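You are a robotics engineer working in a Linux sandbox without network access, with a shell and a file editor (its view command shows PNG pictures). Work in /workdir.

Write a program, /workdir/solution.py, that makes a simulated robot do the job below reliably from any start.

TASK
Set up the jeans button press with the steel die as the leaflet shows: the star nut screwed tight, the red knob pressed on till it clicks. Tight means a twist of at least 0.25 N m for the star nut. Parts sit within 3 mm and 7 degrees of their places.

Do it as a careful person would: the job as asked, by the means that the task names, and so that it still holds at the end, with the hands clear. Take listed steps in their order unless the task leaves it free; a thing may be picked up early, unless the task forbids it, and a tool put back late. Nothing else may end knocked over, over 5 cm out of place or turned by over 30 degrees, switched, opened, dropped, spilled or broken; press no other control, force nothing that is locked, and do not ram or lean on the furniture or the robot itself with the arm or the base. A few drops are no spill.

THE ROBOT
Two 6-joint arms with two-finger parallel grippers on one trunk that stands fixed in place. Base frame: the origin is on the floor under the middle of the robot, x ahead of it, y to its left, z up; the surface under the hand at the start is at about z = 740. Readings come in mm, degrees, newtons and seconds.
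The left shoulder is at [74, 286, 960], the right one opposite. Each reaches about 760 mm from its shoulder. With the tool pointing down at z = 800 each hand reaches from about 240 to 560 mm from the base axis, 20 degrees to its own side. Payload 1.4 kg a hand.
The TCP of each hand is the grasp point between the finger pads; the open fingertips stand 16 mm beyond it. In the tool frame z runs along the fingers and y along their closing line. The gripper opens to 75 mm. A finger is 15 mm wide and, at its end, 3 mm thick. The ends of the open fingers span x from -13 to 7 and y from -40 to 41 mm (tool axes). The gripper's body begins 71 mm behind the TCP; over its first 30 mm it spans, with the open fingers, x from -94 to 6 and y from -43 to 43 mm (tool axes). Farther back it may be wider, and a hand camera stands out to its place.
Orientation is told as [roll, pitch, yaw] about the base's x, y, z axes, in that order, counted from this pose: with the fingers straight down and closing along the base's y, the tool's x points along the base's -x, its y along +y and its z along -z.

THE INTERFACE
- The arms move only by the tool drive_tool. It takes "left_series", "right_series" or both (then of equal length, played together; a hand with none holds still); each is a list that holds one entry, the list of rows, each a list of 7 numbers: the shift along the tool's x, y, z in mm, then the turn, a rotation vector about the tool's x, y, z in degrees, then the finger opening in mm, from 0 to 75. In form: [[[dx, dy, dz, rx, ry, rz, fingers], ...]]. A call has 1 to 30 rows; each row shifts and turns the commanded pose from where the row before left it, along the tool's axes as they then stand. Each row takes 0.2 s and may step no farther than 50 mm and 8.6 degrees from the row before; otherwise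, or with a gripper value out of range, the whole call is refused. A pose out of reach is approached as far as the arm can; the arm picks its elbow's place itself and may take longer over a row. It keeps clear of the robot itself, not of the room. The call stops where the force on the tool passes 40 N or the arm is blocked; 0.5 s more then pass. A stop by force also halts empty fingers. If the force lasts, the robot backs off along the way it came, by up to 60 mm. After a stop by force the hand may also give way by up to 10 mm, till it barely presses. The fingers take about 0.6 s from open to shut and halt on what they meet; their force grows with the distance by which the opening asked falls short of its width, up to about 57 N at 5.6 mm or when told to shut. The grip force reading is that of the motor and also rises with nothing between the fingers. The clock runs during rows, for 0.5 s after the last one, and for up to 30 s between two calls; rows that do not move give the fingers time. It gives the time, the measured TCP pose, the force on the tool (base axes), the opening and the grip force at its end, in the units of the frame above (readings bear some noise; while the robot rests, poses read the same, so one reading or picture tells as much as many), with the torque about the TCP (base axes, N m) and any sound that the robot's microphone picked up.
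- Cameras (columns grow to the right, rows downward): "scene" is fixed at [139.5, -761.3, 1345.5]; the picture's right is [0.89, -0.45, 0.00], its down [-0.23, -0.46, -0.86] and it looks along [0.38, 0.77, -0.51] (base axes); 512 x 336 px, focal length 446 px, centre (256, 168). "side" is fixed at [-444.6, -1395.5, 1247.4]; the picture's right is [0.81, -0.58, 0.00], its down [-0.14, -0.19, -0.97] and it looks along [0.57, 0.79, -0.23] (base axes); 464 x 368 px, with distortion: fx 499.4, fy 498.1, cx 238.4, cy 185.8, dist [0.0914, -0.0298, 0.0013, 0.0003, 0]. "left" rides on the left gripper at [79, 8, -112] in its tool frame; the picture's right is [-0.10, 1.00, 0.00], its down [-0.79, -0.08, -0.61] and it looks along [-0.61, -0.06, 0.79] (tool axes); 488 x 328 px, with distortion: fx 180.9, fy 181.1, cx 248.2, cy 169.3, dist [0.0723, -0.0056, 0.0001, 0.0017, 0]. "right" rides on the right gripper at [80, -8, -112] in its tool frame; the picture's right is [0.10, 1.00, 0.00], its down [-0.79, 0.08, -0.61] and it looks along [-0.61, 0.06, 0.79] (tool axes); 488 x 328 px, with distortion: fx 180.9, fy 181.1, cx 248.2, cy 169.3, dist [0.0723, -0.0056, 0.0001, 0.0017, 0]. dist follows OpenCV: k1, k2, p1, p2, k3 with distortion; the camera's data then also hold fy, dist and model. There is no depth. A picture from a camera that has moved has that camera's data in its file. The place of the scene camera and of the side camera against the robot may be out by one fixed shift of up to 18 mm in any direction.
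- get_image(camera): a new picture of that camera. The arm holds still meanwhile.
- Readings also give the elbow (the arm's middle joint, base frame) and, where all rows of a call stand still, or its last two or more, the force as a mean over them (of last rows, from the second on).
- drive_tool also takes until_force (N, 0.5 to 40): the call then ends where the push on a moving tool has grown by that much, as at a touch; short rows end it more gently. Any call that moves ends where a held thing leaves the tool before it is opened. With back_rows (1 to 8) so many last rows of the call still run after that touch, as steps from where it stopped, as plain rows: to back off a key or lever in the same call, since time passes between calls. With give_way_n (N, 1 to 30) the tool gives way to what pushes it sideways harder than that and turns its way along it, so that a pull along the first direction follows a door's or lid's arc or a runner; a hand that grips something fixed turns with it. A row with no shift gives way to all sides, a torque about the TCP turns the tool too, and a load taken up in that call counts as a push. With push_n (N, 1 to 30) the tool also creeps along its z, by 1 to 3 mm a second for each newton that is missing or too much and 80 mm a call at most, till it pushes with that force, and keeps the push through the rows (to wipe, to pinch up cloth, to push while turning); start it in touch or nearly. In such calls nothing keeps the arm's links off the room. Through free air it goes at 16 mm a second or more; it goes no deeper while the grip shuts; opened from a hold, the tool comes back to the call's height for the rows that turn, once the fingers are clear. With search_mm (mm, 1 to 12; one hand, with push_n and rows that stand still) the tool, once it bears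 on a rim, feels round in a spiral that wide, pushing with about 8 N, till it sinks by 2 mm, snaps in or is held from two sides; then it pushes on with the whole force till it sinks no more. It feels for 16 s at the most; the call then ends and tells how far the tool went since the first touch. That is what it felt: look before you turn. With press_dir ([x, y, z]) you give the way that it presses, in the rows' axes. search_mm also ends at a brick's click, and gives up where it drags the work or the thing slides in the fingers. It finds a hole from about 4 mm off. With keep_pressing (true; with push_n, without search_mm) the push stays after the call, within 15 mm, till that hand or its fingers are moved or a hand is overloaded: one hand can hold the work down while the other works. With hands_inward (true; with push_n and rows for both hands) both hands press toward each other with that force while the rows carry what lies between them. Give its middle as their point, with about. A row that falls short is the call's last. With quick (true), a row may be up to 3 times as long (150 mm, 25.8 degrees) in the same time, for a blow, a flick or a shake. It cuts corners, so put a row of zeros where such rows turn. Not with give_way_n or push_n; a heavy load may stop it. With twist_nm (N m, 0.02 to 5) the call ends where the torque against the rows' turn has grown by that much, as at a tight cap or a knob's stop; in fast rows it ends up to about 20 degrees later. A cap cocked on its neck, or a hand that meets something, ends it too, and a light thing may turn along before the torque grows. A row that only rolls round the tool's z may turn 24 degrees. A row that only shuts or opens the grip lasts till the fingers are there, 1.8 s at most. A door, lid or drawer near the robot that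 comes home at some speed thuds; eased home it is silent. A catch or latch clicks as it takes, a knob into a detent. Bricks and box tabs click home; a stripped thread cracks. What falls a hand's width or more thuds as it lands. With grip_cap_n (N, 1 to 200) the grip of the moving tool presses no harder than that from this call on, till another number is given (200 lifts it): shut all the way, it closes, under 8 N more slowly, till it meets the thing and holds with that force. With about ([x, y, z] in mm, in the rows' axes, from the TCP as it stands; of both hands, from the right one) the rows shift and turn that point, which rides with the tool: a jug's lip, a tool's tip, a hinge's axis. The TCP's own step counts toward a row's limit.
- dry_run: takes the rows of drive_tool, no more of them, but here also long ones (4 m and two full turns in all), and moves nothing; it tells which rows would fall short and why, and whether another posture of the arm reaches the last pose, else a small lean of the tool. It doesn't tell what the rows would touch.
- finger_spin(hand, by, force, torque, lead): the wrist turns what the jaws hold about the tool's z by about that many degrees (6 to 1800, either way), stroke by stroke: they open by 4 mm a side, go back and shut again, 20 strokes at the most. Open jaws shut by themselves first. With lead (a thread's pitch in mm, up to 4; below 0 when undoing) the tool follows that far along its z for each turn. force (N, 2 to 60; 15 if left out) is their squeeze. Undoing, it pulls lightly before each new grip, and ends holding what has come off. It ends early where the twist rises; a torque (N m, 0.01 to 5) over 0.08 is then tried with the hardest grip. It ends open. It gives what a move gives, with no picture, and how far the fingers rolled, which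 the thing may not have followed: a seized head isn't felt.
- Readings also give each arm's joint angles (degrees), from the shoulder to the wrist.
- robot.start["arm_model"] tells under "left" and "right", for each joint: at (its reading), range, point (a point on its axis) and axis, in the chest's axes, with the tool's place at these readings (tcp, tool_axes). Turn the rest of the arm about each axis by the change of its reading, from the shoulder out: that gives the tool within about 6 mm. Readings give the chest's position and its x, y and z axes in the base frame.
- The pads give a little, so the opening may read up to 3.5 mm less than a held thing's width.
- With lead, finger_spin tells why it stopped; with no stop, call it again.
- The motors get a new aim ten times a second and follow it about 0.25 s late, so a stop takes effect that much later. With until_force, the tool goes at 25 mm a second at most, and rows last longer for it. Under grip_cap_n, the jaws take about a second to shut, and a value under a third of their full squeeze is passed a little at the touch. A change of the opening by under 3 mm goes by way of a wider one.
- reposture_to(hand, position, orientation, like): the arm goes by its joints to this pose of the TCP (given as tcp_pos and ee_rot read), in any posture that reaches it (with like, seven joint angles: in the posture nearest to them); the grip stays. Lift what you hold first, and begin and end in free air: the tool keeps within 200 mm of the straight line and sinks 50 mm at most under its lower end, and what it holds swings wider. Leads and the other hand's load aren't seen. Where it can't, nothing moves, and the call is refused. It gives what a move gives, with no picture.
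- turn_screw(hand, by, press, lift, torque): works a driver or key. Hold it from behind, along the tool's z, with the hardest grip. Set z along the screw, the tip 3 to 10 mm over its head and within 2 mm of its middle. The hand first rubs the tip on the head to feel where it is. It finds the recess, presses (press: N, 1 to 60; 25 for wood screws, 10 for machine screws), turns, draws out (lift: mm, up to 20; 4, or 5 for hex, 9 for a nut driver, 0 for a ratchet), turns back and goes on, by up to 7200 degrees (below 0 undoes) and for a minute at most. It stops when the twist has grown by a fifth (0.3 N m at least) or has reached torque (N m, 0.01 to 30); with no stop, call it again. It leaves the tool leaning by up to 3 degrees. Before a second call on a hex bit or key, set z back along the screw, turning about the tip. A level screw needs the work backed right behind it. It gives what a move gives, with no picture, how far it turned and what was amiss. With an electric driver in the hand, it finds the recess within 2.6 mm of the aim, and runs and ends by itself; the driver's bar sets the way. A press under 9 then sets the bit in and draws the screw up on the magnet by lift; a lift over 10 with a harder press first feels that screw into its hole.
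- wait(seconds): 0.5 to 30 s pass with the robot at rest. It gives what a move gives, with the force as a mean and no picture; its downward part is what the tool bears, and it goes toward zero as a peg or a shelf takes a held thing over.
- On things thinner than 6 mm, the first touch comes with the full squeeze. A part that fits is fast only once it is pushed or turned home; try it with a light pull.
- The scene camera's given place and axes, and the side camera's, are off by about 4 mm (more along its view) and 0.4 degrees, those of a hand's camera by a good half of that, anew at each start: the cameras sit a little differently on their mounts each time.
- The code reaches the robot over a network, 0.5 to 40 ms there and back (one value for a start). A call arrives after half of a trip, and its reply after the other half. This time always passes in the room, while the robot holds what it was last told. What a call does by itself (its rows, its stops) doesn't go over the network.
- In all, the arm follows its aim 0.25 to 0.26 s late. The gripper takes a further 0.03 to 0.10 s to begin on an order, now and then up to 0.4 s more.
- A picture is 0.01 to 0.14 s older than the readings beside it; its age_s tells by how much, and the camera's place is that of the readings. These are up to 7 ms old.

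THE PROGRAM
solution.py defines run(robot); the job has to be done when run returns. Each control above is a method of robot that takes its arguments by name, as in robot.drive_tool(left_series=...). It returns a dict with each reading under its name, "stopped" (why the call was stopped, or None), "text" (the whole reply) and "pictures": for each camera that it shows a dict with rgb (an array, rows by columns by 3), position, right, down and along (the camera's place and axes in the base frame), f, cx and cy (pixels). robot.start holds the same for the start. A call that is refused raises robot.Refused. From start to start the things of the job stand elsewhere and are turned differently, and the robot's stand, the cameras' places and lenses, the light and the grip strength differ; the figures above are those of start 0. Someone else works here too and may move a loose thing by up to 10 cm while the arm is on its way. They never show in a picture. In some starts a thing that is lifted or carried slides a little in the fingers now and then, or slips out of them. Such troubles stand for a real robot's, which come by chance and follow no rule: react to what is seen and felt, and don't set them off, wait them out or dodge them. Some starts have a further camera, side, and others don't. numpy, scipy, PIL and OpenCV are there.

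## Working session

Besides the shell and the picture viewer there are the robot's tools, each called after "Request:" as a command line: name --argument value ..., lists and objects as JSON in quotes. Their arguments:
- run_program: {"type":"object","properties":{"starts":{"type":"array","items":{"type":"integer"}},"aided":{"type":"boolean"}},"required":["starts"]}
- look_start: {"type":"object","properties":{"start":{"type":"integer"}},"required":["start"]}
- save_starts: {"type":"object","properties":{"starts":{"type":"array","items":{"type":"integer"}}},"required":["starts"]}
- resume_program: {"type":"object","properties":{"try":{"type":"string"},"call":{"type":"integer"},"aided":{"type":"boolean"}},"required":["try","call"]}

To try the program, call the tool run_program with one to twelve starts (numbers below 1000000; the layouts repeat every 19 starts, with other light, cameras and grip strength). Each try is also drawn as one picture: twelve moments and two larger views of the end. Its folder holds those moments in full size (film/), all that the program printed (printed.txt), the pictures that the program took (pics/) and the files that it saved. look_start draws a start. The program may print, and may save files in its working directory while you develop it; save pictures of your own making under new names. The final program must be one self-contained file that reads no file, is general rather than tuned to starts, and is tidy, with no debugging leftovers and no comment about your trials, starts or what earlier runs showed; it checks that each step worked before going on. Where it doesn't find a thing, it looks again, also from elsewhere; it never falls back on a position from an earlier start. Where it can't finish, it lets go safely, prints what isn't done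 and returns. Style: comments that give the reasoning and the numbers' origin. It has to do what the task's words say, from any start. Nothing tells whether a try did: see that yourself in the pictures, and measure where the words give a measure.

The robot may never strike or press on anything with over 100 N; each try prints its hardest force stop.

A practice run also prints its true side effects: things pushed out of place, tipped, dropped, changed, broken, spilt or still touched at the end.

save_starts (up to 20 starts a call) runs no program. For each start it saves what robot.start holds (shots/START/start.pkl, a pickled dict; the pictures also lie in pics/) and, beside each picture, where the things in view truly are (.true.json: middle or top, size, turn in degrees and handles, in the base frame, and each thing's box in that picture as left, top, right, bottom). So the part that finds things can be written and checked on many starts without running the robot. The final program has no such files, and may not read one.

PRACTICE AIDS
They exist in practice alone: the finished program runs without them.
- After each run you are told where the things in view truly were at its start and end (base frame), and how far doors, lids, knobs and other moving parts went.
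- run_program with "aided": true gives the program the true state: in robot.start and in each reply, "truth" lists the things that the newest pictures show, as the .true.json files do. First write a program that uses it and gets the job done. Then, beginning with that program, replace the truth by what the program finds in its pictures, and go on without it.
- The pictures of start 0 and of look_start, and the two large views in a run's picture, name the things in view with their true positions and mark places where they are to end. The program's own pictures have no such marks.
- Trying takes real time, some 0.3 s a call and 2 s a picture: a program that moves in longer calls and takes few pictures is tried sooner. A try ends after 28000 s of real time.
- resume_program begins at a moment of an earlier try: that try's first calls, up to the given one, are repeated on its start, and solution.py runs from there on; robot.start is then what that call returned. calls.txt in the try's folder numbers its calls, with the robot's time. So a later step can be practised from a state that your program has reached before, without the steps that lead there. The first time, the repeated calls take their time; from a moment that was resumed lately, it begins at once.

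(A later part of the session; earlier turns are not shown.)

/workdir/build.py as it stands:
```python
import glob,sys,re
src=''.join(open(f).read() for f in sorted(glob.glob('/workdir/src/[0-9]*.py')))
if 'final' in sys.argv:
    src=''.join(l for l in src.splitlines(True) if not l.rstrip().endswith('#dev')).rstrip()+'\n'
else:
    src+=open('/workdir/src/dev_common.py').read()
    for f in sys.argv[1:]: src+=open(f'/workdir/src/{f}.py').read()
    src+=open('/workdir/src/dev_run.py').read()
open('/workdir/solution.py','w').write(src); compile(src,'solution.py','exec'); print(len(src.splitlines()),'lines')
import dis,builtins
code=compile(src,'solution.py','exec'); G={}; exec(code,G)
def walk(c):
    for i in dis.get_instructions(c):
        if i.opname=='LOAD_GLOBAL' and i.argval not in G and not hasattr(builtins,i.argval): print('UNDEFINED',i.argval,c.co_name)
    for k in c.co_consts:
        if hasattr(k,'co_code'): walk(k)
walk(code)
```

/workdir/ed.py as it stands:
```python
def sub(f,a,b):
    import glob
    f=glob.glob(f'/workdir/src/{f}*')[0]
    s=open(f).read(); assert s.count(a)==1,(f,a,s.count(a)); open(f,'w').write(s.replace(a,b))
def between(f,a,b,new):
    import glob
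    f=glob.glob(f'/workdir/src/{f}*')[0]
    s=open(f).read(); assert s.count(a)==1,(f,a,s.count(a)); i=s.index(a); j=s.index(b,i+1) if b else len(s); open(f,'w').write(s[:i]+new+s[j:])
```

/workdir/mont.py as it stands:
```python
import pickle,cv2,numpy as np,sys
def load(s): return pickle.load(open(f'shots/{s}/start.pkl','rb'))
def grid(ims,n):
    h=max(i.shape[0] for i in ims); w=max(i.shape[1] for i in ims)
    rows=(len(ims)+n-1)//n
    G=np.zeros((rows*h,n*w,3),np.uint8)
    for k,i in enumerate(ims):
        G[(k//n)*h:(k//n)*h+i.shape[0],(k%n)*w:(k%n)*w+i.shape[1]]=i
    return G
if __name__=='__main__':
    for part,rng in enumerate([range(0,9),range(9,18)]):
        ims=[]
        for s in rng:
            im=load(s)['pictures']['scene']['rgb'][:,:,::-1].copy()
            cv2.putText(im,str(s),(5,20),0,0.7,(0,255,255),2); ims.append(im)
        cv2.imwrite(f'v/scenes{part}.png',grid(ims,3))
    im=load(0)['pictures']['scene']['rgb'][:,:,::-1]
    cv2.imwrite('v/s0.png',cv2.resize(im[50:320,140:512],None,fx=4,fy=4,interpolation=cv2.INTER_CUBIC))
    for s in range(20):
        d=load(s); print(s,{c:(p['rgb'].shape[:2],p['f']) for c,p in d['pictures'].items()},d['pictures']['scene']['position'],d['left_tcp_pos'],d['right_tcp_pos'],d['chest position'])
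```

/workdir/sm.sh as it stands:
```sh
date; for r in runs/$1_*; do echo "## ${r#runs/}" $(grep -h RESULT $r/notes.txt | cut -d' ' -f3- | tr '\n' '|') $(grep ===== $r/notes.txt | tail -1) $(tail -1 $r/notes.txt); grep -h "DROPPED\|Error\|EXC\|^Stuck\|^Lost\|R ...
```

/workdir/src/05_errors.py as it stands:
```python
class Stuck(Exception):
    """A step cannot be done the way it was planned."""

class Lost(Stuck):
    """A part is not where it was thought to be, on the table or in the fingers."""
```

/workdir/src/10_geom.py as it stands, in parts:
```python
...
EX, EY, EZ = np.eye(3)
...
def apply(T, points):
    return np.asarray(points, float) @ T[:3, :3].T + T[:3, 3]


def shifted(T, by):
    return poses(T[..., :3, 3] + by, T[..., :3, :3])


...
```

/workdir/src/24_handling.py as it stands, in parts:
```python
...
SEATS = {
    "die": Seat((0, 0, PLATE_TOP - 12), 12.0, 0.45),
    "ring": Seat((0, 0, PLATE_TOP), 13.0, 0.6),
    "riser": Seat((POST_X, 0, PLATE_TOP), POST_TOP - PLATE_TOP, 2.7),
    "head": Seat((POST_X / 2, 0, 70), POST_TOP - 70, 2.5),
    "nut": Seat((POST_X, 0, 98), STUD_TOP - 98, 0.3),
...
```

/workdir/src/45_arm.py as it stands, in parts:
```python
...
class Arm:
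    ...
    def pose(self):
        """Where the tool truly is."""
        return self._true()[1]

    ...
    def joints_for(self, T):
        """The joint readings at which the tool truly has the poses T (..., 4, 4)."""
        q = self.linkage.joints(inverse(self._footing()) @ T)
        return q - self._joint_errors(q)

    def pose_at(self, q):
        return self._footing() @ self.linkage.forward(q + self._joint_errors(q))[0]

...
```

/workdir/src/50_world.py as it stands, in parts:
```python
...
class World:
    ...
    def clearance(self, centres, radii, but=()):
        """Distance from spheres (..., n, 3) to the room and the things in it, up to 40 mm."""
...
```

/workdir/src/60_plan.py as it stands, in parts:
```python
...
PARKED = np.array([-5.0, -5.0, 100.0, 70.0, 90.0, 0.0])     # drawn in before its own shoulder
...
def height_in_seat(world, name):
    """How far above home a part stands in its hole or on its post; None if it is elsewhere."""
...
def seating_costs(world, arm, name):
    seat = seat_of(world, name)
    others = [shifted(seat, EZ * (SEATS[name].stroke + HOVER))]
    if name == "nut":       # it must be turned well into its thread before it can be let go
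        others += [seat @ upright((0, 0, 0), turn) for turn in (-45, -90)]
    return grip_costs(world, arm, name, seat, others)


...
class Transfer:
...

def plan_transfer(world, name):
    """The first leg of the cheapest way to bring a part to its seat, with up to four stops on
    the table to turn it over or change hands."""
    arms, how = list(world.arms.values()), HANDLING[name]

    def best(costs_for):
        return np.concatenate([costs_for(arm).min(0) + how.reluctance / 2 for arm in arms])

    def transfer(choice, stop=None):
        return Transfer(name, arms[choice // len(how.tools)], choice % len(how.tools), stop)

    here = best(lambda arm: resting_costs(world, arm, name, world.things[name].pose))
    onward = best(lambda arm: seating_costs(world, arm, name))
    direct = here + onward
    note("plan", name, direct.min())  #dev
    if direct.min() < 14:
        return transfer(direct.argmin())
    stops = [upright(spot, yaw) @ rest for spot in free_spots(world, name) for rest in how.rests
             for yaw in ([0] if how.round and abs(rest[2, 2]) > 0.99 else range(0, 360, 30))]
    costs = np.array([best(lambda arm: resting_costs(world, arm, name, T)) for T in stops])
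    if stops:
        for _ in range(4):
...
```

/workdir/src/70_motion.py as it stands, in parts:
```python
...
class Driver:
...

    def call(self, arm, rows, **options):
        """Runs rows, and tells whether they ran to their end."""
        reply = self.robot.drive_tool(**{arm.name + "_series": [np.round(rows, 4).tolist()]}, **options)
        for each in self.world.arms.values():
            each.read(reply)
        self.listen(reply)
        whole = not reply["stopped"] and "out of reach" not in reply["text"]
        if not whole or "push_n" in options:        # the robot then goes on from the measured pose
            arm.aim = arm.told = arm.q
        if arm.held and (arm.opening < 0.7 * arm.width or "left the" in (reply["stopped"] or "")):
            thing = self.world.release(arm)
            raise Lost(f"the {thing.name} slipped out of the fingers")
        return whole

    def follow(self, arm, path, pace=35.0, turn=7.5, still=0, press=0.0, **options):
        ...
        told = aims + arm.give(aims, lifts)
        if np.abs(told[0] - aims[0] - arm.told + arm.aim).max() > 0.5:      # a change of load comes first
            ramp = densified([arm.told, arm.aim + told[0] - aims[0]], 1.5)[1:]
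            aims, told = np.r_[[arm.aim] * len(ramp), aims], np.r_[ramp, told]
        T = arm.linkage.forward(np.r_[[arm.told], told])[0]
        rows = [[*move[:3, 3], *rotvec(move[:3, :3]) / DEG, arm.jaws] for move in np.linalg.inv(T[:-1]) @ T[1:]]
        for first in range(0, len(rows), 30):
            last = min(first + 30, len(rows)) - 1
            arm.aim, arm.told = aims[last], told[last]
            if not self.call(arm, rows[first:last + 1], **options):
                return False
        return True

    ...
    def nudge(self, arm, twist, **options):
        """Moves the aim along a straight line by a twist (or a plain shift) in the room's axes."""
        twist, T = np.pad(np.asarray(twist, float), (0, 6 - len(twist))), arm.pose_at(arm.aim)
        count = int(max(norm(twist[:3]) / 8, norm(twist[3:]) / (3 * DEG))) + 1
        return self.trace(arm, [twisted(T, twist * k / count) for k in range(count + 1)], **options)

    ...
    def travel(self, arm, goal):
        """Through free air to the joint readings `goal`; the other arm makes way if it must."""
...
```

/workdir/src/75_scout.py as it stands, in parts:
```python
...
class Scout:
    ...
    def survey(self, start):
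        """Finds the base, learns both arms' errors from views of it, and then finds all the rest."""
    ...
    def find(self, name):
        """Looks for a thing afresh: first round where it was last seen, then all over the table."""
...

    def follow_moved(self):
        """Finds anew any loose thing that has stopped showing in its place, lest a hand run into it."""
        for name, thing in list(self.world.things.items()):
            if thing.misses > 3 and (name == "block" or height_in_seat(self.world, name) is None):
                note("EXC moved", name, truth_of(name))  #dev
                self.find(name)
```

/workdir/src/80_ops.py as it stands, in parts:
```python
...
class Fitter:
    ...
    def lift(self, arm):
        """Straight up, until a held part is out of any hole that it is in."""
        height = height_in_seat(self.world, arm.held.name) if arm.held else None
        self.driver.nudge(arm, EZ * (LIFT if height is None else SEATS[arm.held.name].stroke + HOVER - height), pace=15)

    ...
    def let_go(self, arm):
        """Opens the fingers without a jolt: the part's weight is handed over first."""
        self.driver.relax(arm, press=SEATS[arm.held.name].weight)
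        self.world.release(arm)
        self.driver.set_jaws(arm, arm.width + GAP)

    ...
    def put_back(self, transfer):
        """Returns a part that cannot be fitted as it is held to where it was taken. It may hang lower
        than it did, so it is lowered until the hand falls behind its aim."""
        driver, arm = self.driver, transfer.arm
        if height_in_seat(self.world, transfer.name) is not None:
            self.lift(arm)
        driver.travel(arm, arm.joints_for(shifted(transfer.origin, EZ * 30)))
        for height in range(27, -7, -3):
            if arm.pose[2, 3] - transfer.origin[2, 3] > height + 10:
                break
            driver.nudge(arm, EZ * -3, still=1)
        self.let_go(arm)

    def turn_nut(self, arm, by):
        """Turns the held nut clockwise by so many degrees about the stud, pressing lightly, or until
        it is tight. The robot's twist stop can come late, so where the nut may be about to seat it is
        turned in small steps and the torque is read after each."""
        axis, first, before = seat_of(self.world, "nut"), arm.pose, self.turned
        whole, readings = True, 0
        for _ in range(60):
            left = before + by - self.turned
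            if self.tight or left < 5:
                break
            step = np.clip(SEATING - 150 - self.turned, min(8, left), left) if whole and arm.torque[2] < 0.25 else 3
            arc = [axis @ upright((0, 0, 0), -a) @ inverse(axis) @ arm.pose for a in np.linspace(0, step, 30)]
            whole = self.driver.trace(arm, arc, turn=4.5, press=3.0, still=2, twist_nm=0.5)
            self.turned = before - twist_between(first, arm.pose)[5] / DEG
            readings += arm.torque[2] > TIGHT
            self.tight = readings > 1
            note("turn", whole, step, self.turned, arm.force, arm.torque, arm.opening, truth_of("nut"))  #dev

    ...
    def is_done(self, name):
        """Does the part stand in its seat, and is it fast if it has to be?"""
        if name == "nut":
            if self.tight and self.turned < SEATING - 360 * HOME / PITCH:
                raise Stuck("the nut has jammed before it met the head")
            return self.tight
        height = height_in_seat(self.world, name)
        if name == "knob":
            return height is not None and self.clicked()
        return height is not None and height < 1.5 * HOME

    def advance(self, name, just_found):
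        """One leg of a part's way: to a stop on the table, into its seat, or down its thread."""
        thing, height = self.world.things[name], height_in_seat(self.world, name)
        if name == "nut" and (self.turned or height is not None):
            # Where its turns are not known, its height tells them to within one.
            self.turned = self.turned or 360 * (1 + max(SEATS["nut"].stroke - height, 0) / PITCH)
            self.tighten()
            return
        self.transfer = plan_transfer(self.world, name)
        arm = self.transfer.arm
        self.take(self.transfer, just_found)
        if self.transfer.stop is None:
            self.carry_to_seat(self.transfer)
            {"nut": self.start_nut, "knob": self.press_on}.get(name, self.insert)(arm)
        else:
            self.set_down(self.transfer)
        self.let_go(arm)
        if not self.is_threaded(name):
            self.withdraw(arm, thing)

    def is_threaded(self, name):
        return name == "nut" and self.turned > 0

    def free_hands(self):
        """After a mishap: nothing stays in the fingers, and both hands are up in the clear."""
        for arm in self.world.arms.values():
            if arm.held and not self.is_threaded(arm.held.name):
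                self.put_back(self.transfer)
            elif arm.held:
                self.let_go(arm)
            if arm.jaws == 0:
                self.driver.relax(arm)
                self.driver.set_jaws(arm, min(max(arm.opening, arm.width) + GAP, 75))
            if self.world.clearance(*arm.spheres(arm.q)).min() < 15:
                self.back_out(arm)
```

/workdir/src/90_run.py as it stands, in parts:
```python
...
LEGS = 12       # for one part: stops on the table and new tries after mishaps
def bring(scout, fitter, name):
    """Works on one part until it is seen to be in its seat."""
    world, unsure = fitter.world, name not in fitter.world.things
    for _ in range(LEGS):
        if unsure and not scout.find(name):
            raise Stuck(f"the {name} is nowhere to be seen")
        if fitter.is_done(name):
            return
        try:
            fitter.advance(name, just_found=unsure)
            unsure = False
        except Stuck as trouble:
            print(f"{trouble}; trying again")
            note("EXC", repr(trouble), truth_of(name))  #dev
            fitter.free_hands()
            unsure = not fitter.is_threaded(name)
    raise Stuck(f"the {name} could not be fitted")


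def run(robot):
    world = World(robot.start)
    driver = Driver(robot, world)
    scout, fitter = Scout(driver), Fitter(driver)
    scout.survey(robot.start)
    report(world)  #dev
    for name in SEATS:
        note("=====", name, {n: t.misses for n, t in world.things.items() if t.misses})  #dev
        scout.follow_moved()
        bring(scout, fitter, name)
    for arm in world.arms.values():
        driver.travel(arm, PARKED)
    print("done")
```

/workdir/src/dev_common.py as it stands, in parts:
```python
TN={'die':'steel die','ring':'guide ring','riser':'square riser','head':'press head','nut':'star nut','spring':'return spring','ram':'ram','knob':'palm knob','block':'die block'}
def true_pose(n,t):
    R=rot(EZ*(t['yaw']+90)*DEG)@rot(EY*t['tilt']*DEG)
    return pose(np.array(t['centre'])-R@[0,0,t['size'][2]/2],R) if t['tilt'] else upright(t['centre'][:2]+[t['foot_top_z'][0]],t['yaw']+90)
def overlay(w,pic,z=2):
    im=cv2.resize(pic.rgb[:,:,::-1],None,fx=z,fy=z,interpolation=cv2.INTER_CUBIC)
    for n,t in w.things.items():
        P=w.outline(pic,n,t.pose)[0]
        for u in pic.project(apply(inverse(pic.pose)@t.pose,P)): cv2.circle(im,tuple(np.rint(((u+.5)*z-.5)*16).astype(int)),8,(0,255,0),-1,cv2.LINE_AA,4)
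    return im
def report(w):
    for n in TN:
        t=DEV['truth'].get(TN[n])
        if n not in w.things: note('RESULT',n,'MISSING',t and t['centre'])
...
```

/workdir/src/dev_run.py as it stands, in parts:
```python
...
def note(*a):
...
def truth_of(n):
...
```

```bash
cd /workdir && cat > e.py <<'EOF'
from ed import *
between('90','def run(robot):',None,'''def stand_down(fitter):
    """Ends with empty hands, clear of everything, whatever has gone before."""
    for _ in range(3):
        try:
            fitter.free_hands()
            for arm in fitter.world.arms.values():
                fitter.driver.travel(arm, PARKED)
            return
        except Stuck as trouble:
            print(f"While clearing the hands: {trouble}.")
            note("EXC stand down", repr(trouble))  #dev
            fitter.unload_here()


def run(robot):
    driver = Driver(robot, World(robot.start))
    scout, fitter, to_do = Scout(driver), Fitter(driver), list(SEATS)
    try:
        scout.survey(robot.start)
        report(driver.world)  #dev
        while to_do:
            note("=====", to_do[0], {n: t.misses for n, t in driver.world.things.items() if t.misses})  #dev
            bring(scout, fitter, to_do[0])
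            del to_do[0]
    except Stuck as trouble:
        print(f"Giving up: {trouble}.")
        note("EXC giving up", repr(trouble))  #dev
    finally:
        stand_down(fitter)
    print(f"Not fitted: {', '.join(to_do)}." if to_do else "The press is set up.")
''')
between('90','    world, unsure = fitter','    raise Stuck(f"the {name} could not','''    unsure, failed = name not in fitter.world.things, []
    for _ in range(LEGS):
        fitter.transfer = None
        try:
            scout.follow_moved(but=name)
            if unsure and not scout.find(name):
                break
            if fitter.is_done(name):
                return
            fitter.advance(name, unsure, shunned=failed[1:])      # one mishap is put down to chance
            unsure = False
        except Jammed:
            raise
        except Stuck as trouble:
            print(f"Trying again: {trouble}.")
            note("EXC", repr(trouble), truth_of(name))  #dev
            failed += [fitter.transfer] * (fitter.transfer is not None)
            fitter.free_hands()
            unsure = not fitter.is_threaded(name)
''')
sub('90','raise Stuck(f"the {name} could not be fitted")','raise Stuck(f"the {name} " + ("could not be fitted" if name in fitter.world.things else "is nowhere to be seen"))')
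sub('05','class Lost(Stuck):','''class Jammed(Stuck):
    """A part has seized, so that trying again would only force it."""


class Lost(Stuck):''')
sub('80','raise Stuck("the nut has jammed','raise Jammed("the nut has jammed')
sub('80','def advance(self, name, just_found):','def advance(self, name, just_found, shunned):')
sub('80','plan_transfer(self.world, name)','plan_transfer(self.world, name, shunned)')
sub('80','    def free_hands(self):','''    def unload_here(self):
        """The last resort where an arm has no way: its load goes straight down onto what is under it."""
        for arm in self.world.arms.values():
            if arm.held:
                room = self.world.clearance(apply(arm.held.pose, arm.held.shape.points), 0, [arm.held.name]).min()
                self.touch_down(arm, room + 6)
                self.let_go(arm)

    def free_hands(self):''')
between('80','        """Returns a part that cannot','    def turn_nut','''        """Returns a part that cannot be fitted as it is held to where it was taken."""
        arm = transfer.arm
        if height_in_seat(self.world, transfer.name) is not None:
            self.lift(arm)
        self.driver.travel(arm, arm.joints_for(shifted(transfer.origin, EZ * 30)))       # it may hang lower than it did
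        self.touch_down(arm, 36)
        self.let_go(arm)

    def touch_down(self, arm, most):
        """Lowers the hand by at most so many mm, until it falls behind its aim."""
        top = arm.pose_at(arm.aim)[2, 3]
        for gone in np.arange(0, most, 3):
            if arm.pose[2, 3] > top - gone + 7:
                break
            self.driver.nudge(arm, EZ * -3, still=1)

''')
sub('60','def plan_transfer(world, name):','def plan_transfer(world, name, shunned=()):')
sub('60','''the table to turn it over or change hands."""''','''the table to turn it over or change hands. Grips like those of `shunned` transfers cost more."""''')
sub('60','''    onward = best(lambda arm: seating_costs(world, arm, name))
''','''    for failure in shunned:
        apart = np.arange(len(here)) - arms.index(failure.arm) * len(how.tools) - failure.grip
        here += 3 * np.exp(-(apart / 2) ** 2)
    onward = best(lambda arm: seating_costs(world, arm, name))
''')
sub('75','def follow_moved(self):','def follow_moved(self, but):')
sub('75','if thing.misses > 3 and (name == "block" or height_in_seat(self.world, name) is None):','''loose = name == "block" or name in SEATS and height_in_seat(self.world, name) is None
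            if loose and name != but and thing.misses > 3:''')
sub('70','''            arm.aim, arm.told = aims[last], told[last]
            if not self.call(arm, rows[first:last + 1], **options):''','''            if not self.call(arm, rows[first:last + 1], (aims[last], told[last]), **options):''')
between('70','    def call(self','        for each in self.world.arms.values():\n            each.read','''    def call(self, arm, rows, end=None, **options):
        """Runs rows, which bring the arm's aim and command to `end`, and tells whether they ran through."""
        try:
            reply = self.robot.drive_tool(**{arm.name + "_series": [np.round(rows, 4).tolist()]}, **options)
        except self.robot.Refused as refusal:
            raise Stuck(f"a move was refused ({refusal})") from refusal
        arm.aim, arm.told = end or (arm.aim, arm.told)
''')
EOF
python3 e.py && python3 build.py && cat src/50_world.py
```

```text
2371 lines
# ----------------------------------------------------------------------------------------------
# Following the things from picture to picture.
# ----------------------------------------------------------------------------------------------
# The order in which things are fitted: the surest first, as each narrows the search for the next.
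FIT_ORDER = ["base", "head", "block", "riser", "knob", "nut", "ring", "spring", "ram", "die"]
ALBUM_SIZE = 40


def fit_outline(picture, start, prior, points, normals, paints):
    """Move an outline (own axes) from the pose `start` (camera axes), known up to the twist
    covariance `prior`, onto the picture's edges. Gives the pose, the information matrix and
    gradient that the edges hold about it, and the share of the outline that lies on edges."""
    def traced(twist):
        T = twisted(start, twist)
        P, N = apply(T, points), normals @ T[:3, :3].T
        pixels, outward, scale = picture.trace(P, N)
        pixels = pixels.clip(0, picture.size - 1)
        return T, pixels, outward, np.c_[N, cross(P - T[:3, 3], N)] * scale[:, None]

    def likeliest(H, g):
        return prior @ np.linalg.solve(np.eye(6) + H @ prior, g)

    twist = np.zeros(6)
    _, _, outward, J = traced(twist)
    doubt = math.sqrt(2 * dots(J @ prior, J).mean())
    if doubt > 1.0:
        # Too unsure to take the nearest edge: try whole shifts first, and with them several
        # amounts of the one other motion that bends the outline most.
        shift = np.linalg.lstsq(outward, J, rcond=None)[0]
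        rest = J - outward @ shift
        root = np.linalg.cholesky(prior + 1e-12 * np.eye(6))
        _, sizes, ways = np.linalg.svd(rest @ root, full_matrices=False)
        steps = min(4, int(1.5 * sizes[0] / math.sqrt(len(J))))
        span, thin, trials = int(min(3.5 * doubt + 1, FRAME - 1)), max(1, len(J) // 70), []
        for amount in np.linspace(-2.7, 2.7, 2 * steps + 1) if steps else [0.0]:
            bent = root @ ways[0] * amount
            bent[:3] -= np.linalg.lstsq(shift[:, :3], shift @ bent, rcond=None)[0]
            _, pixels, normal, _ = traced(bent)
            offsets = np.arange(-span, span + 1) / doubt
            scores = (picture.shift_scores(pixels[::thin], normal[::thin], paints[::thin], span)
                      * np.exp(-0.02 * (offsets ** 2 + offsets[:, None] ** 2 + amount ** 2)))
            row, column = np.unravel_index(scores.argmax(), scores.shape)
            trials.append((scores.max(), J @ bent + outward @ [column - span, row - span]))
        twist = likeliest(J.T @ J / 4, J.T @ max(trials, key=lambda trial: trial[0])[1] / 4)
    rounds = [(5, 2.0)] * 2 * (doubt > 5) + [(3, 1.2), (3, 0.8), (2, 0.5), (2, 0.5)]
    for span, width in rounds:
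        T, pixels, outward, J = traced(twist)
        offsets, strengths = picture.edges(pixels, outward, paints, span)
        best = (strengths * np.exp(-offsets ** 2 / (8 * width ** 2))).argmax(1)[:, None]
        offset, strength = (np.take_along_axis(a, best, 1)[:, 0] for a in (offsets, strengths))
        support = strength ** 2 / (strength ** 2 + np.where(paints == STEEL, 0.025, 0.04) ** 2)
        support /= 1 + (offset / width) ** 4
        # An edge is good to 0.6 px (steel: 1 px), and points under 2 px apart tell nothing new.
        crowd = np.exp(-dots(pixels - pixels[:, None], pixels - pixels[:, None]) / 2).sum(1)
        weight = support / crowd / np.where(paints == STEEL, 1.0, 0.6) ** 2
        # Blur, shade and the lens shift or swell a whole outline by about 0.15 px; no number of
        # points makes up for that.
        full = np.c_[J, outward, np.ones(len(J))]
        H, g = full.T @ (full * weight[:, None]), full.T @ (weight * offset)
        shared = np.linalg.solve(H[6:, 6:] + np.eye(3) / 0.15 ** 2, H[6:, :6]).T
        H, g = H[:6, :6] - shared @ H[6:, :6], g[:6] - shared @ g[6:]
        twist = likeliest(H, g + H @ twist)
    return T, H, g, float(support.mean())


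class World:
    def __init__(self, start):
        self.belief = Belief()
        self.arms = {name: Arm(self.belief, name, start) for name in ("left", "right")}
        self.cameras = {name: arm.camera for name, arm in self.arms.items()}
        # The scene camera's place is told within a fixed 18 mm, another 4 mm and 0.4 degrees.
        self.cameras["scene"] = Frame(self.belief, Picture("scene", start["pictures"]["scene"]).told, spread(11, 0.45))
        self.things = {}
        self.album = []                     # the newest pictures, to search for things in
        self.spare_frames = [Frame(self.belief, np.eye(4), 0.0) for _ in range(ALBUM_SIZE)]
        self.cloth = cKDTree(np.zeros((0, 3)))      # points on and in the T-shirt
        self.planes = np.array([[0, 0, 1, -TABLE_Z]])       # the table and the wall, facing the room
        self.floor = np.zeros((1, 3))       # the sides of a polygon that is known to be table

    def other(self, arm):
        return self.arms["right" if arm.name == "left" else "left"]

    def place(self, name, T, covariance, parent=None):
        if name not in self.things:
            self.things[name] = Thing(self.belief, name, T, covariance)
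        self.things[name].put(T, covariance, parent)
        return self.things[name]

    def release(self, arm):
        """The held part stays behind where it is now."""
        thing, arm.held = arm.held, None
        thing.put(thing.pose, spread(1.5, 2))
        return thing

    def stamp(self, picture):
        """Note on a new picture where its camera and the arms are."""
        picture.frame = self.cameras[picture.camera]
        picture.pose = picture.first_pose = picture.frame.pose
        picture.screens = [Screen(arm, name == picture.camera) for name, arm in self.arms.items()]
        return picture

    def restamp(self, picture):
        """Bring a picture's pose up to date with what has been learnt."""
        if picture.frame is self.cameras[picture.camera]:
            self.stamp(picture)
        picture.pose = picture.frame.pose

    def keep(self, picture):
        """Put a new picture into the album, where it can still be learnt from after the arms have moved."""
        if len(self.album) == ALBUM_SIZE:
            self.album.pop(0)
        frame = next(frame for frame in self.spare_frames if all(frame is not old.frame for old in self.album))
        frame.copy(picture.frame)
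        picture.frame = frame
        self.album.append(picture)

    def covered(self, points, eye, but=()):
        """Which points (in the room) do the known things hide from an eye?"""
        covered, sight = np.zeros(len(points), bool), unit(points - eye)
        for name, thing in self.things.items():
            T = thing.pose
            off = apply(T, thing.shape.middle) - eye
            near = off @ off - (sight @ off) ** 2 < thing.shape.reach ** 2
            if name not in but and near.any():
                covered[near] |= thing.shape.hides(apply(inverse(T), points[near]), apply(inverse(T), eye), 0.3)
        return covered

    def hidden(self, picture, points, but=()):
        """Which points (in the room) do the arms or the known things hide in the picture?"""
        return picture.screened(points) | self.covered(points, picture.pose[:3, 3], but)

    def outline(self, picture, name, T):
        """The visible outline (own axes) of a thing at the pose T."""
        eye = picture.pose[:3, 3]
        points, normals, paints = SHAPES[name].outline(apply(inverse(T), eye))
        keep = picture.inside(picture.project(apply(inverse(picture.pose) @ T, points)))
        points, normals, paints = points[keep], normals[keep], paints[keep]
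        placed, outward = apply(T, points), normals @ T[:3, :3].T
        sight = unit(placed - eye)
        keep = ~self.hidden(picture, placed - 2.5 * sight, but=[name])
        # In front of the black robot a black part shows no edge.
        if SHAPES[name].paint == DARK and len(points):
            keep &= ~(picture.screened(placed + outward + 300 * sight) & (paints == DARK))
        if name == "head" and "base" in self.things and len(points):       # blue on blue differs only in shade
            into = inverse(self.things["base"].pose)
            backed = SHAPES["base"].hides(apply(into, placed + outward + 300 * sight), apply(into, eye))
            paints = np.where(backed & (paints == BLUE), STEEL, paints)
        return points[keep], normals[keep], paints[keep]

    def relative(self, camera, frame):
        """A frame's pose in a camera's axes, and its twist there for each unknown."""
        (C, JC), (T, JT) = camera.locate(), frame.locate()
        return inverse(C) @ T, both(C[:3, :3].T) @ (JT - carried(T[:3, 3] - C[:3, 3]) @ JC)

    def measure(self, picture, frame, outline, least):
        """Fit an outline and, if at least the share `least` of it is found, learn from it."""
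        belief, camera = self.belief, picture.frame
        start, A = self.relative(camera, frame)
        prior = A @ belief.P @ A.T
        found, H, g, share = fit_outline(picture, start, prior, *outline)
        surprise = twist_between(start, found)
        if surprise @ np.linalg.solve(prior + spread(0.15, 0.05), surprise) > 40:
            return 0.0
        if norm(surprise[3:]) > 3 * DEG and isinstance(frame, Thing) and frame.name == "base":
            least = max(least, 0.55)        # the base cannot turn, so this would upset the arm's offsets
        if share >= least:
            before = belief.x.copy()
            for _ in range(3 if norm(surprise[:3]) > 3 else 1):
                now, A = self.relative(camera, frame)
                gain = belief.P @ A.T @ np.linalg.inv(np.eye(6) + H @ A @ belief.P @ A.T)
                belief.x = before + gain @ (g + H @ (twist_between(now, found) + A @ (belief.x - before)))
            P = belief.P - gain @ H @ A @ belief.P
            belief.P = (P + P.T) / 2
            self.restamp(picture)
        return share

    def measure_mount(self, picture):
        """Find how a hand's camera sits on its mount from the outline of the open fingers."""
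        arm = self.arms[picture.camera]
        points, tangents = [], []
        for side in (1, -1):
            for a, b, count in FINGER_EDGES:
                a, b = ((np.array(p) + EY * arm.opening / 2) * [1, side, 1] for p in (a, b))
                points += list(a + (b - a) * np.linspace(0.1, 0.9, count)[:, None])
                tangents += [(b - a) * side] * count
        points = np.array(points)
        normals = unit(cross(np.array(tangents), points - arm.mount[:3, 3]))
        return self.measure(picture, arm, (points, normals, np.full(len(points), DARK)), 0.5)

    def digest(self, picture, names=FIT_ORDER, learn=True):
        """Learn from every known thing in view. Gives, for each that should show, the share of
        its outline that was found."""
        self.restamp(picture)
        shares = {}
        for name in sorted((n for n in names if n in self.things), key=lambda n: self.things[n].parent is not None):
            thing = self.things[name]
            outline = self.outline(picture, name, thing.pose)
            size = thing.shape.reach * picture.focal[0] / norm(thing.middle - picture.pose[:3, 3])
            if len(outline[0]) >= 15 and size > 6:
                share = self.measure(picture, thing, outline, least_share(name) if learn else math.inf)
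                shares[name] = share
                if learn and share >= least_share(name):
                    picture.learnt.add(name)
                if learn and thing.parent is None and name != "base":
                    # A loose thing creeps a little, and a poor fit may mean that its place is wrong.
                    doubt = 0.1 if share >= least_share(name) else 0.8
                    thing.loosen(spread([doubt, doubt, 0], [0, 0, doubt]))
                    thing.misses = 0 if share >= least_share(name) else thing.misses + (share < 0.6 * least_share(name))
        return shares

    def clearance(self, centres, radii, but=()):
        """Distance from spheres (..., n, 3) to the room and the things in it, up to 40 mm."""
        flat, radii = centres.reshape(-1, 3), np.broadcast_to(radii, centres.shape[:-1]).ravel()
        fixed = [*(flat @ self.planes[:, :3].T + self.planes[:, 3]).T, SHELF.distance(flat),
                 self.cloth.query(flat, distance_upper_bound=100)[0]]
        room = np.minimum(np.min(fixed, 0) - radii, 40.0)
        for name, thing in self.things.items():
            if name not in but:
                near = np.linalg.norm(flat - thing.middle, axis=1) < thing.shape.reach + radii + 40
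                if near.any():
                    gap = thing.shape.distance(apply(inverse(thing.pose), flat[near])) - radii[near]
                    room[near] = np.minimum(room[near], gap)
        return room.reshape(centres.shape[:-1])

    def arm_clearance(self, arm, centres, radii, other_q=None):
        """Least distance from one arm's spheres (..., n, 3) to the other arm."""
        other = self.other(arm)
        theirs, their_radii = other.spheres(other.q if other_q is None else other_q)
        theirs = theirs.reshape(-1, 3)
        their_radii = np.resize(their_radii, len(theirs))
        flat = centres.reshape(-1, *centres.shape[-2:])
        gaps = [(cdist(c, theirs) - their_radii - radii[:, None]).min() for c in flat]
        return np.reshape(gaps, centres.shape[:-2])


def least_share(name):
    """How much of an outline must be found for a thing to count as seen. The sides of polished
    steel mirror the table and often do not show at all."""
    return 0.3 if SHAPES[name].paint == STEEL else 0.4
```

Request:
run_program --starts '[9,12,0,10,1,2,3,5]' --aided true

```text
start 9: the simulator could not run this start; take another

start 12: the simulator could not run this start; take another

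start 0: the simulator could not run this start; take another

start 10: the program ran to its end; ended at 1382 s after 686 calls; force stops 0; side effects: none; picture: runs/016_start10/film.png
truly, at the start (base frame, mm): steel die middle [473.0, 76.0, 773.0], turned -13.0 degrees; guide ring middle [327.0, 309.0, 749.0], turned -138.0 degrees; square riser middle [424.0, 213.0, 765.0], turned -132.0 degrees; press head middle [564.0, 216.0, 754.0], turned 112.0 degrees; return spring middle [636.0, 290.0, 754.0], turned 16.0 degrees; ram middle [333.0, -113.0, 783.0], turned 168.0 degrees; star nut middle [503.0, 335.0, 750.0], turned 75.0 degrees; palm knob middle [496.0, 6.0, 756.0], turned 169.0 degrees; eyelet die middle [480.0, -65.0, 771.0], turned -90.0 degrees; die block middle [480.0, -65.0, 755.0], turned -90.0 degrees; yellow t-shirt middle [406.0, -287.0, 761.0], its own corners (two of the hem, then the upper outer ends) [[339.0, -249.0, 742.0], [456.0, -372.0, 742.0], [464.0, -339.0, 780.0], [356.0, -182.0, 741.0]], the middle of its top edge [503.0, -306.0, 744.0], 24% lying open
truly, at the end (base frame, mm): steel die middle [465.0, 80.0, 761.0], turned 17.0 degrees; guide ring middle [465.0, 81.0, 769.0], turned 126.0 degrees; square riser middle [541.0, 80.0, 785.0], turned -90.0 degrees; press head middle [503.0, 80.0, 824.0], turned -90.0 degrees; return spring middle [603.0, 327.0, 754.0], turned 14.0 degrees; ram middle [333.0, -113.0, 783.0], turned 168.0 degrees; star nut middle [541.0, 80.0, 848.0], turned 9.0 degrees; palm knob middle [496.0, 6.0, 756.0], turned 169.0 degrees; yellow t-shirt middle [406.0, -287.0, 761.0], its own corners (two of the hem, then the upper outer ends) [[339.0, -249.0, 742.0], [456.0, -372.0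, 742.0], [464.0, -339.0, 780.0], [356.0, -182.0, 741.0]], the middle of its top edge [503.0, -306.0, 744.0], 24% lying open; eyelet die middle [480.0, -65.0, 771.0], turned -90.0 degrees; die block middle [480.0, -65.0, 755.0], turned -90.0 degrees
Trying again: something holds the left hand back.
Trying again: something holds the left hand back.
Trying again: something holds the left hand back.
Trying again: something holds the left hand back.
Trying again: something holds the left hand back.
Trying again: something holds the left hand back.
Trying again: something holds the left hand back.
Trying again: something holds the left hand back.
Trying again: something holds the left hand back.
Trying again: something holds the left hand back.
Trying again: something holds the left hand back.
Trying again: something holds the left hand back.
Giving up: the spring could not be fitted.
Not fitted: spring, ram, knob.

start 1: the simulator could not run this start; take another

start 2: the simulator could not run this start; take another

start 3: the simulator could not run this start; take another

start 5: the simulator could not run this start; take another
```

```bash
cd /workdir && sh sm.sh 016
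```

```text
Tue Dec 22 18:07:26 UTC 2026
## 016_start0 die 3 |ring 2 |riser 3 |head 2 0|nut 1 |spring 2 |ram 2 |knob 2 |block 7 | [126] ===== riser {} [155] look scene base:0.82 head:0.83 block:0.93 knob:0.79 nut:0.71 ring:0.93 spring:0.83 ram:0.70
[24] DROPPED picture right {'base': 0.29221262834859385}
[143] EXC Lost('the riser slipped out of the fingers') ([565.0, 106.0, 765.0], -22.0, 0, [740.0, 790.0], 0)
## 016_start1 die 1 |ring 1 |riser 3 |head 3 -1|nut 3 |spring 1 |ram 2 |knob 2 |block 7 | [117] ===== riser {} [149] look right
## 016_start10 die 2 |ring 1 |riser 2 |head 3 1|nut 2 |spring 3 |ram 2 |knob 3 |block 7 | [419] ===== spring {} [686] cpu 987 calls 686
[481] EXC Stuck('something holds the left hand back') ([458.0, 86.0, 852.0], -21.0, 3, [837.0, 867.0], 0)
[511] EXC Stuck('something holds the left hand back') ([603.0, 327.0, 754.0], 14.0, 0, [740.0, 768.0], 0)
[525] EXC Stuck('something holds the left hand back') ([603.0, 327.0, 754.0], 14.0, 0, [740.0, 768.0], 0)
[541] EXC Stuck('something holds the left hand back') ([603.0, 327.0, 754.0], 14.0, 0, [740.0, 768.0], 0)
[567] EXC Stuck('something holds the left hand back') ([603.0, 327.0, 754.0], 14.0, 0, [740.0, 768.0], 0)
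[579] EXC Stuck('something holds the left hand back') ([603.0, 327.0, 754.0], 14.0, 0, [740.0, 768.0], 0)
## 016_start12 die 8 t90/90 |ring 7 |riser 8 |head 8 0|nut 7 |spring 9 |ram 8 |knob 9 |block 10 | [78] ===== die {'head': 1} [99] look left
[0] DROPPED picture right {'base': 0.198354974511853}
## 016_start2 die 3 |ring 2 |riser 3 |head 2 -1|nut 3 |spring 2 |ram 2 |knob 3 |block 7 | [170] ===== head {} [170] plan with stops 10.35
## 016_start3 die 2 |ring 4 |riser 4 |head 4 -1|nut 2 |spring 1 |ram 4 |knob 3 |block 7 | [185] ===== head {} [185] plan with stops 9.43
## 016_start5 die 3 |ring 2 |riser 3 |head 2 0|nut 2 |spring 3 |ram 2 |knob 2 |block 7 | [179] ===== head {} [179] plan with stops 9.71
## 016_start9 die 2 t180/180 |ring 1 |riser 2 |head 2 0|nut 2 |spring 2 |ram 1 |knob 2 |block 7 | [65] ===== die {} [108] look left block:0.88 ring:0.95 die:0.76
[102] EXC moved knob ([285.0, -32.0, 756.0], -40.0, 0, [740.0, 773.0], 0)
```

```bash
cd /workdir && free -m; df -h /workdir | tail -1; du -sh runs; cat /sys/fs/cgroup/memory.events /sys/fs/cgroup/memory.peak /sys/fs/cgroup/memory.max 2>/dev/null; dmesg 2>/dev/null | tail -5; ps aux --sort=-rss | head -8 | cut -c1-200; for s in 0 1 10 12 2 3 5 9; do ls -l --time-style=full-iso runs/016_start$s/ov | sed -n '2p;$p' | awk '{printf "%s %s  ", substr($7,1,8), $9}'; echo; done; ls runs/016_start0
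```

```text
               total        used        free      shared  buff/cache   available
Mem:            3984         358        3379          13         473        3625
Swap:              0           0           0
/dev/vda        252G  4.0G   78G   5% /
2.6G	runs
USER       PID %CPU %MEM    VSZ   RSS TTY      STAT START   TIME COMMAND
root         1  0.4  0.3  65840 13712 ?        S<Ll 12:46   1:33 /process_api --firecracker-init --addr 0.0.0.0:2024 --max-ws-buffer-size 32768 --block-local-connections --log-vsock-port 5002 --contro
agent     5315  0.0  0.1   7112  4204 ?        R    18:07   0:00 ps aux --sort=-rss
agent      446  0.0  0.0   6112  3632 ?        Ss   12:47   0:00 bash /dev/fd/3
agent     5305  0.0  0.0   6112  3368 ?        S    18:07   0:00 bash /dev/fd/3
agent     5317  0.0  0.0   7696  3368 ?        S    18:07   0:00 cut -c1-200
agent     5316  0.0  0.0   7696  3228 ?        S    18:07   0:00 head -8
15:55:21 003_left.jpg  16:02:58 155_scene.jpg  
15:56:00 003_left.jpg  17:52:07 149_right.jpg  
15:56:06 003_left.jpg  18:06:12 681_left.jpg  
15:56:07 003_left.jpg  17:52:07 099_right.jpg  
15:55:18 003_left.jpg  16:02:52 170_left.jpg  
15:55:20 003_left.jpg  16:27:54 185_right.jpg  
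15:55:20 003_left.jpg  16:02:51 179_right.jpg  
15:56:09 003_left.jpg  16:20:53 108_left.jpg  
notes.txt
ov
pics
printed.txt
solution.py
```

```bash
cd /workdir && cat src/25_camera.py && cat rp.py lib.py && ls -la runs/016_start10/log.pkl
```

```text
# ----------------------------------------------------------------------------------------------
# Pictures
# ----------------------------------------------------------------------------------------------
def sample(image, pixels, border=cv2.BORDER_REPLICATE):
    """The image at (rows, columns, 2) pixel places, between pixels too."""
    return cv2.remap(image, np.ascontiguousarray(pixels, np.float32), None, cv2.INTER_CUBIC, borderMode=border)


class Picture:
    def __init__(self, camera, data):
        self.camera = camera
        self.focal = np.array([data["f"], data.get("fy", data["f"])], float)
        self.centre = np.array([data["cx"], data["cy"]], float) + PIXEL_ORIGIN
        self.dist = np.array(data.get("dist", np.zeros(5)), float)
        u, _, vt = np.linalg.svd(np.array([data["right"], data["down"], data["along"]], float).T)
        self.told = pose(data["position"], u @ vt)
        self.rgb = np.asarray(data["rgb"])
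        self.size = np.array(self.rgb.shape[1::-1])
        self.image = self._balanced(self.rgb.astype(np.float32)) ** np.float32(GAMMA)
        self.learnt = set()     # the things that have been measured in it

    @staticmethod
    def _balanced(rgb):
        """Scale the colours so that the grey table, the commonest bright colour, reads 1."""
        flat = rgb[::4, ::4].reshape(-1, 3) + 1
        bright = flat[flat.sum(1) > 0.6 * np.percentile(flat.sum(1), 85)]
        tint = np.log(bright[:, [0, 2]] / bright[:, 1:2])
        mode = np.median(tint, 0)
        for width in (0.1, 0.05, 0.04):
            weight = np.exp(-dots(tint - mode, tint - mode) / (2 * width ** 2)) + 1e-9
            mode = weight @ tint / weight.sum()
        return rgb / (weight @ bright / weight.sum()).astype(np.float32)

    @staticmethod
    def _evener(colours):
        """Undoes GAMMA for the strength of an edge, so that edges in the shade count too."""
        return (colours.mean(-1).clip(0) + 0.02) ** (1 / GAMMA - 1) / GAMMA

    def project(self, points):
        """Pixels of points in the camera's axes; those far out of view get a place off the picture."""
        k1, k2, p1, p2, k3 = self.dist
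        depth = np.maximum(points[..., 2], 1e-3)
        x, y = points[..., 0] / depth, points[..., 1] / depth
        r2 = x * x + y * y
        gain = 1 + r2 * (k1 + r2 * (k2 + r2 * k3))
        lens = np.stack([x * gain + 2 * p1 * x * y + p2 * (r2 + 2 * x * x),
                         y * gain + p1 * (r2 + 2 * y * y) + 2 * p2 * x * y], -1)
        return np.where((r2 < 6)[..., None], lens * self.focal + self.centre, -999.0)

    def rays(self, pixels):
        """Unit sight lines through pixels, in the camera's axes."""
        pixels = np.asarray(pixels, float)
        K = np.array([[self.focal[0], 0, self.centre[0]], [0, self.focal[1], self.centre[1]], [0, 0, 1]])
        flat = cv2.undistortPointsIter(pixels.reshape(-1, 1, 2), K, self.dist, None, None,
                                       (cv2.TERM_CRITERIA_COUNT, 12, 0)).reshape(-1, 2)
        return unit(np.c_[flat, np.ones(len(flat))]).reshape(pixels.shape[:-1] + (3,))

    def inside(self, pixels, border=3):
        return ((pixels > border) & (pixels < self.size - 1 - border)).all(-1)

    def pixels(self, points):
        """Pixels of points in the room."""
        return self.project(apply(inverse(self.pose), points))

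    def screened(self, points):
        """Which points in the room do the arms hide? The arms keep their place in the picture when
        its pose is corrected later."""
        points = apply(self.first_pose @ inverse(self.pose), points)
        return np.any([screen.hides(points, self.first_pose[:3, 3]) for screen in self.screens], 0)

    @lru_cache(maxsize=100)
    def patches(self, paint):
        """How much (0 to 1) each pixel looks like a paint. Steel is as grey as the table, but
        mottled in both directions, which neither the table nor a straight edge is."""
        colours = self.image ** (1 / GAMMA) + 0.03
        r, g, b, mean = np.log([*np.moveaxis(colours, 2, 0), colours.mean(2)])
        patches = cv2.inRange(np.dstack([r - g, b - g, mean]), *np.array(PAINT_TONES[paint], float)) / np.float32(255)
        if paint == STEEL:
            mottle = np.sqrt(cv2.cornerMinEigenVal(np.log(colours.mean(2) + 0.3), 7).clip(0))
            patches *= mottle ** 2 / (mottle ** 2 + 0.04 ** 2)
        return cv2.GaussianBlur(patches, (0, 0), 1.0)

    def trace(self, points, normals):
        """Outline points in the camera's axes -> pixels, outward unit normals in the picture,
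        and how many pixels the outline moves for each mm along its normal."""
        pixels = self.project(points)
        along = self.project(points + 0.1 * unit(cross(normals, points))) - pixels
        across = self.project(points + 0.1 * normals) - pixels
        outward = unit(along[:, ::-1] * [1, -1])
        scale = dots(outward, across) * 10
        return pixels, outward * np.sign(scale)[:, None], np.abs(scale)

    def edges(self, pixels, outward, paints, span):
        """The three clearest edges within `span` pixels across each outline point: their offsets
        (pixels, outward) and strengths (change per pixel, in table brightnesses)."""
        t = np.arange(-span - 1.5, span + 1.6, 0.5)
        line = pixels[:, None] + t[None, :, None] * outward[:, None]
        aside = 0.8 * outward[:, None, ::-1] * [1, -1]
        colours = sum(sample(self.image, line + k * aside) for k in (-1, 0, 1)) / 3
        level = colours @ PAINT_WEIGHTS[paints].swapaxes(1, 2)
        slope = (level[:, 4:] - level[:, :-4] + level[:, 3:-1] - level[:, 1:-3]).max(2) / 3
        before, here, after = slope[:, :-2], slope[:, 1:-1], slope[:, 2:]
        strength = np.where((here >= before) & (here > after), here, 0.0).clip(0)
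        strength = strength * self._evener(colours[:, 3:-3])
        offset = t[3:-3] + (0.25 * (after - before) / np.maximum(2 * here - before - after, 1e-6)).clip(-0.3, 0.3)
        best = np.argsort(-strength, axis=1)[:, :3]
        return np.take_along_axis(offset, best, 1), np.take_along_axis(strength, best, 1)

    @lru_cache(maxsize=50)
    def slopes(self, paint):
        """The x and y slopes of a paint's two sums, with a blank frame round them."""
        smooth = cv2.GaussianBlur(self.image, (0, 0), 0.6)
        evener = self._evener(cv2.GaussianBlur(self.image, (0, 0), 1.0))
        return [[np.pad(cv2.Sobel(smooth @ weights, -1, *order, scale=0.125) * evener, FRAME)
                 for order in ((1, 0), (0, 1))] for weights in PAINT_WEIGHTS[paint]]

    def on_edge(self, paint, pick, nx, ny):
        """How clearly (0 to 1) an edge with the normal (nx, ny) shows at the places that `pick`
        takes out of a framed picture."""
        clear = 0.0
        for slopes in self.slopes(paint):
            gx, gy = map(pick, slopes)
            clear = np.maximum(clear, gx * nx + gy * ny - np.abs(gx * ny - gy * nx))
        return clear / (clear + (0.02 if paint == STEEL else 0.05))

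    def shift_scores(self, pixels, outward, paints, span):
        """How well the outline lies on edges (0 to 1) for each whole shift of up to `span` pixels."""
        total = np.zeros((2 * span + 1,) * 2, np.float32)
        corner = np.rint(pixels).astype(int) + FRAME - span
        for paint in np.unique(paints):
            which = paints == paint
            nx, ny = outward[which].astype(np.float32).T[:, :, None, None]
            columns, rows = corner[which].T
            total += self.on_edge(paint, lambda s: sliding_window_view(s, total.shape)[rows, columns], nx, ny).sum(0)
        return total / len(pixels)


exec(open('lib.py').read())
def load(run):
    L=pickle.load(open(f'{run}/log.pkl','rb')); T={}
    for l in L:
        for t in l.get('truth',[]): T[t['name']]=t
    return L,T
def replay(L):
    st=L[0]; w=World(st)
    for c in w.cameras:
        p=w.stamp(Picture(c,st['pictures'][c]))
        if c in w.arms: w.measure_mount(p)
    yield w
    for i,l in enumerate(L[1:],1):
        if 'left_tcp_pos' in l:
            for a in w.arms.values(): a.read(l)
        if l['call']=='get_image':
            c=l['kw']['camera']; p=Picture(c,l['pictures'][c]); p.n=i
            if c in w.arms: w.arms[c].read_picture(p)
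            w.stamp(p); p.shares=w.digest(p); w.keep(p); yield p
import os; os.environ['OMP_NUM_THREADS']='1'; os.environ['OPENBLAS_NUM_THREADS']='1'
import pickle,glob,sys,time
for f in sorted(glob.glob('/workdir/src/[0-9]*.py')): exec(compile(open(f).read(),f,'exec'))
from mont import grid
np.set_printoptions(precision=2,suppress=True,linewidth=200)
exec(open('/workdir/src/dev_common.py').read())
def note(*a): print(*[round(float(x),2) if isinstance(x,float) else x for x in a])
def looked(*a): pass
-rw-r--r-- 1 agent agent 96686945 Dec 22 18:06 runs/016_start10/log.pkl
```

```bash
cd /workdir && awk -F'[][]' '$2>=419 && $2<=530' runs/016_start10/notes.txt | grep -v "  look" | cut -c1-230 | head -60
```

```text
[419] ===== spring {}
[419] plan spring 1.14
[430] grasp miss [0.53 0.26 0.82] left 30 [ 1.75 61.36 62.7  25.65 94.35  3.67]
[434] watch 260.0 [ 0.45  0.78 -0.42] 3.2
[436] slid [0.42 0.6  0.59] [-1.77  0.01 -0.06  0.02 -0.75 -0.01] [466.86  83.24 872.9 ] 0.62 ([466.0, 82.0, 873.0], -21.0, 1, [858.0, 887.0], 0)
[440] slid [0.55 0.55 0.27] [-0.05  0.   -0.08  0.01  0.05 -0.01] [466.71  80.86 865.1 ] 0.52 ([466.0, 79.0, 865.0], -22.0, 0, [851.0, 879.0], 0)
[442] down [ 0.22  0.18 -6.17 -0.02 -0.01  0.21] 0.84
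[443] down [ 0.17  0.25 -3.5  -0.03 -0.03  0.19] 1.18
[444] down [-0.22  0.44 -0.63 -0.04 -0.05  0.2 ] 1.31
[445] pressed [ 0.72  0.7  -0.33 -0.12 -0.62  0.33] [0.2 0.2 1.9]
[447] down [-0.11  0.28 -1.28  0.01 -0.75  0.23] 1.74
[448] down [-0.71 -0.19 -0.89 -0.14 -0.66  0.09] 4.35
[449] pressed [-0.09  0.03 -0.78 -0.29 -1.17  0.13] [-0.2  0.   1.2]
[453] slid [0.66 0.68 0.68] [-0.02  0.02  0.04  0.01  0.17 -0.01] [464.72  82.28 855.82] 2.61 ([464.0, 81.0, 855.0], -21.0, 3, [841.0, 870.0], 0)
[457] slid [0.56 0.53 0.28] [-0.09  0.    0.02  0.01  0.04 -0.01] [465.71  81.3  863.56] 0.2 ([465.0, 80.0, 863.0], -21.0, 0, [848.0, 877.0], 0)
[461] down [-2.9   1.04 -6.19  0.09  0.59 -0.01] 2.53
[462] down [-2.73  1.41 -6.05  0.27  0.7   0.04] 5.39
[463] down [-2.44  1.68 -5.23  0.37  0.99  0.07] 7.57
[464] down [-2.43  1.56 -5.06  0.36  1.13 -0.08] 10.4
[465] pressed [-1.68  2.01 -4.87  0.39  0.74 -0.07] [-0.1  0.1  3.1]
[466]   TEXT the left tool went since the first touch: [0.4, 0.1, -0.9]
[466] search [-3.19  3.86 -3.76  3.44  5.62  0.79] [ 0.8 -0.2 10.1]
[468] down [-2.67  3.37 -3.39  2.64  4.01  0.39] 2.53
[469] down [-3.08  2.65 -3.11  2.18  3.23  0.24] 5.25
[470] down [-3.02  2.3  -3.    1.55  2.22  0.16] 8.14
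[471] down [-3.32  2.03 -2.98  1.37  2.1   0.14] 11.12
[472] pressed [-2.31  2.16 -2.78  1.38  1.98  0.08] [ 0.9  0.2 13.7]
[473]   TEXT the left tool went since the first touch: [0.6, 0.5, 1.0]
[473] search [-2.37  0.76 -4.1   0.2  -2.73 -0.9 ] [ 0.  -0.3 11.7]
[477] slid [0.69 0.72 0.72] [-0.18  0.01  0.01  0.   -0.13 -0.  ] [465.62  82.9  852.19] 3.73 ([464.0, 81.0, 851.0], -20.0, 4, [837.0, 866.0], 0)
[481] EXC Stuck('something holds the left hand back') ([458.0, 86.0, 852.0], -21.0, 3, [837.0, 867.0], 0)
[507] try spring 0.51 0.51 [] [602.67 329.04 753.6 ]
[507] FOUND spring 0.51 [602.8  329.53 753.6 ] 0.0 7.1 ([603.0, 327.0, 754.0], 14.0, 0, [740.0, 768.0], 0)
[507] plan spring 0.5
[511] EXC Stuck('something holds the left hand back') ([603.0, 327.0, 754.0], 14.0, 0, [740.0, 768.0], 0)
[521] try spring 0.52 0.5 [] [602.73 328.41 753.6 ]
[521] FOUND spring 0.5 [602.52 328.93 753.6 ] 0.0 7.1 ([603.0, 327.0, 754.0], 14.0, 0, [740.0, 768.0], 0)
[521] plan spring 1.85
[525] EXC Stuck('something holds the left hand back') ([603.0, 327.0, 754.0], 14.0, 0, [740.0, 768.0], 0)
```

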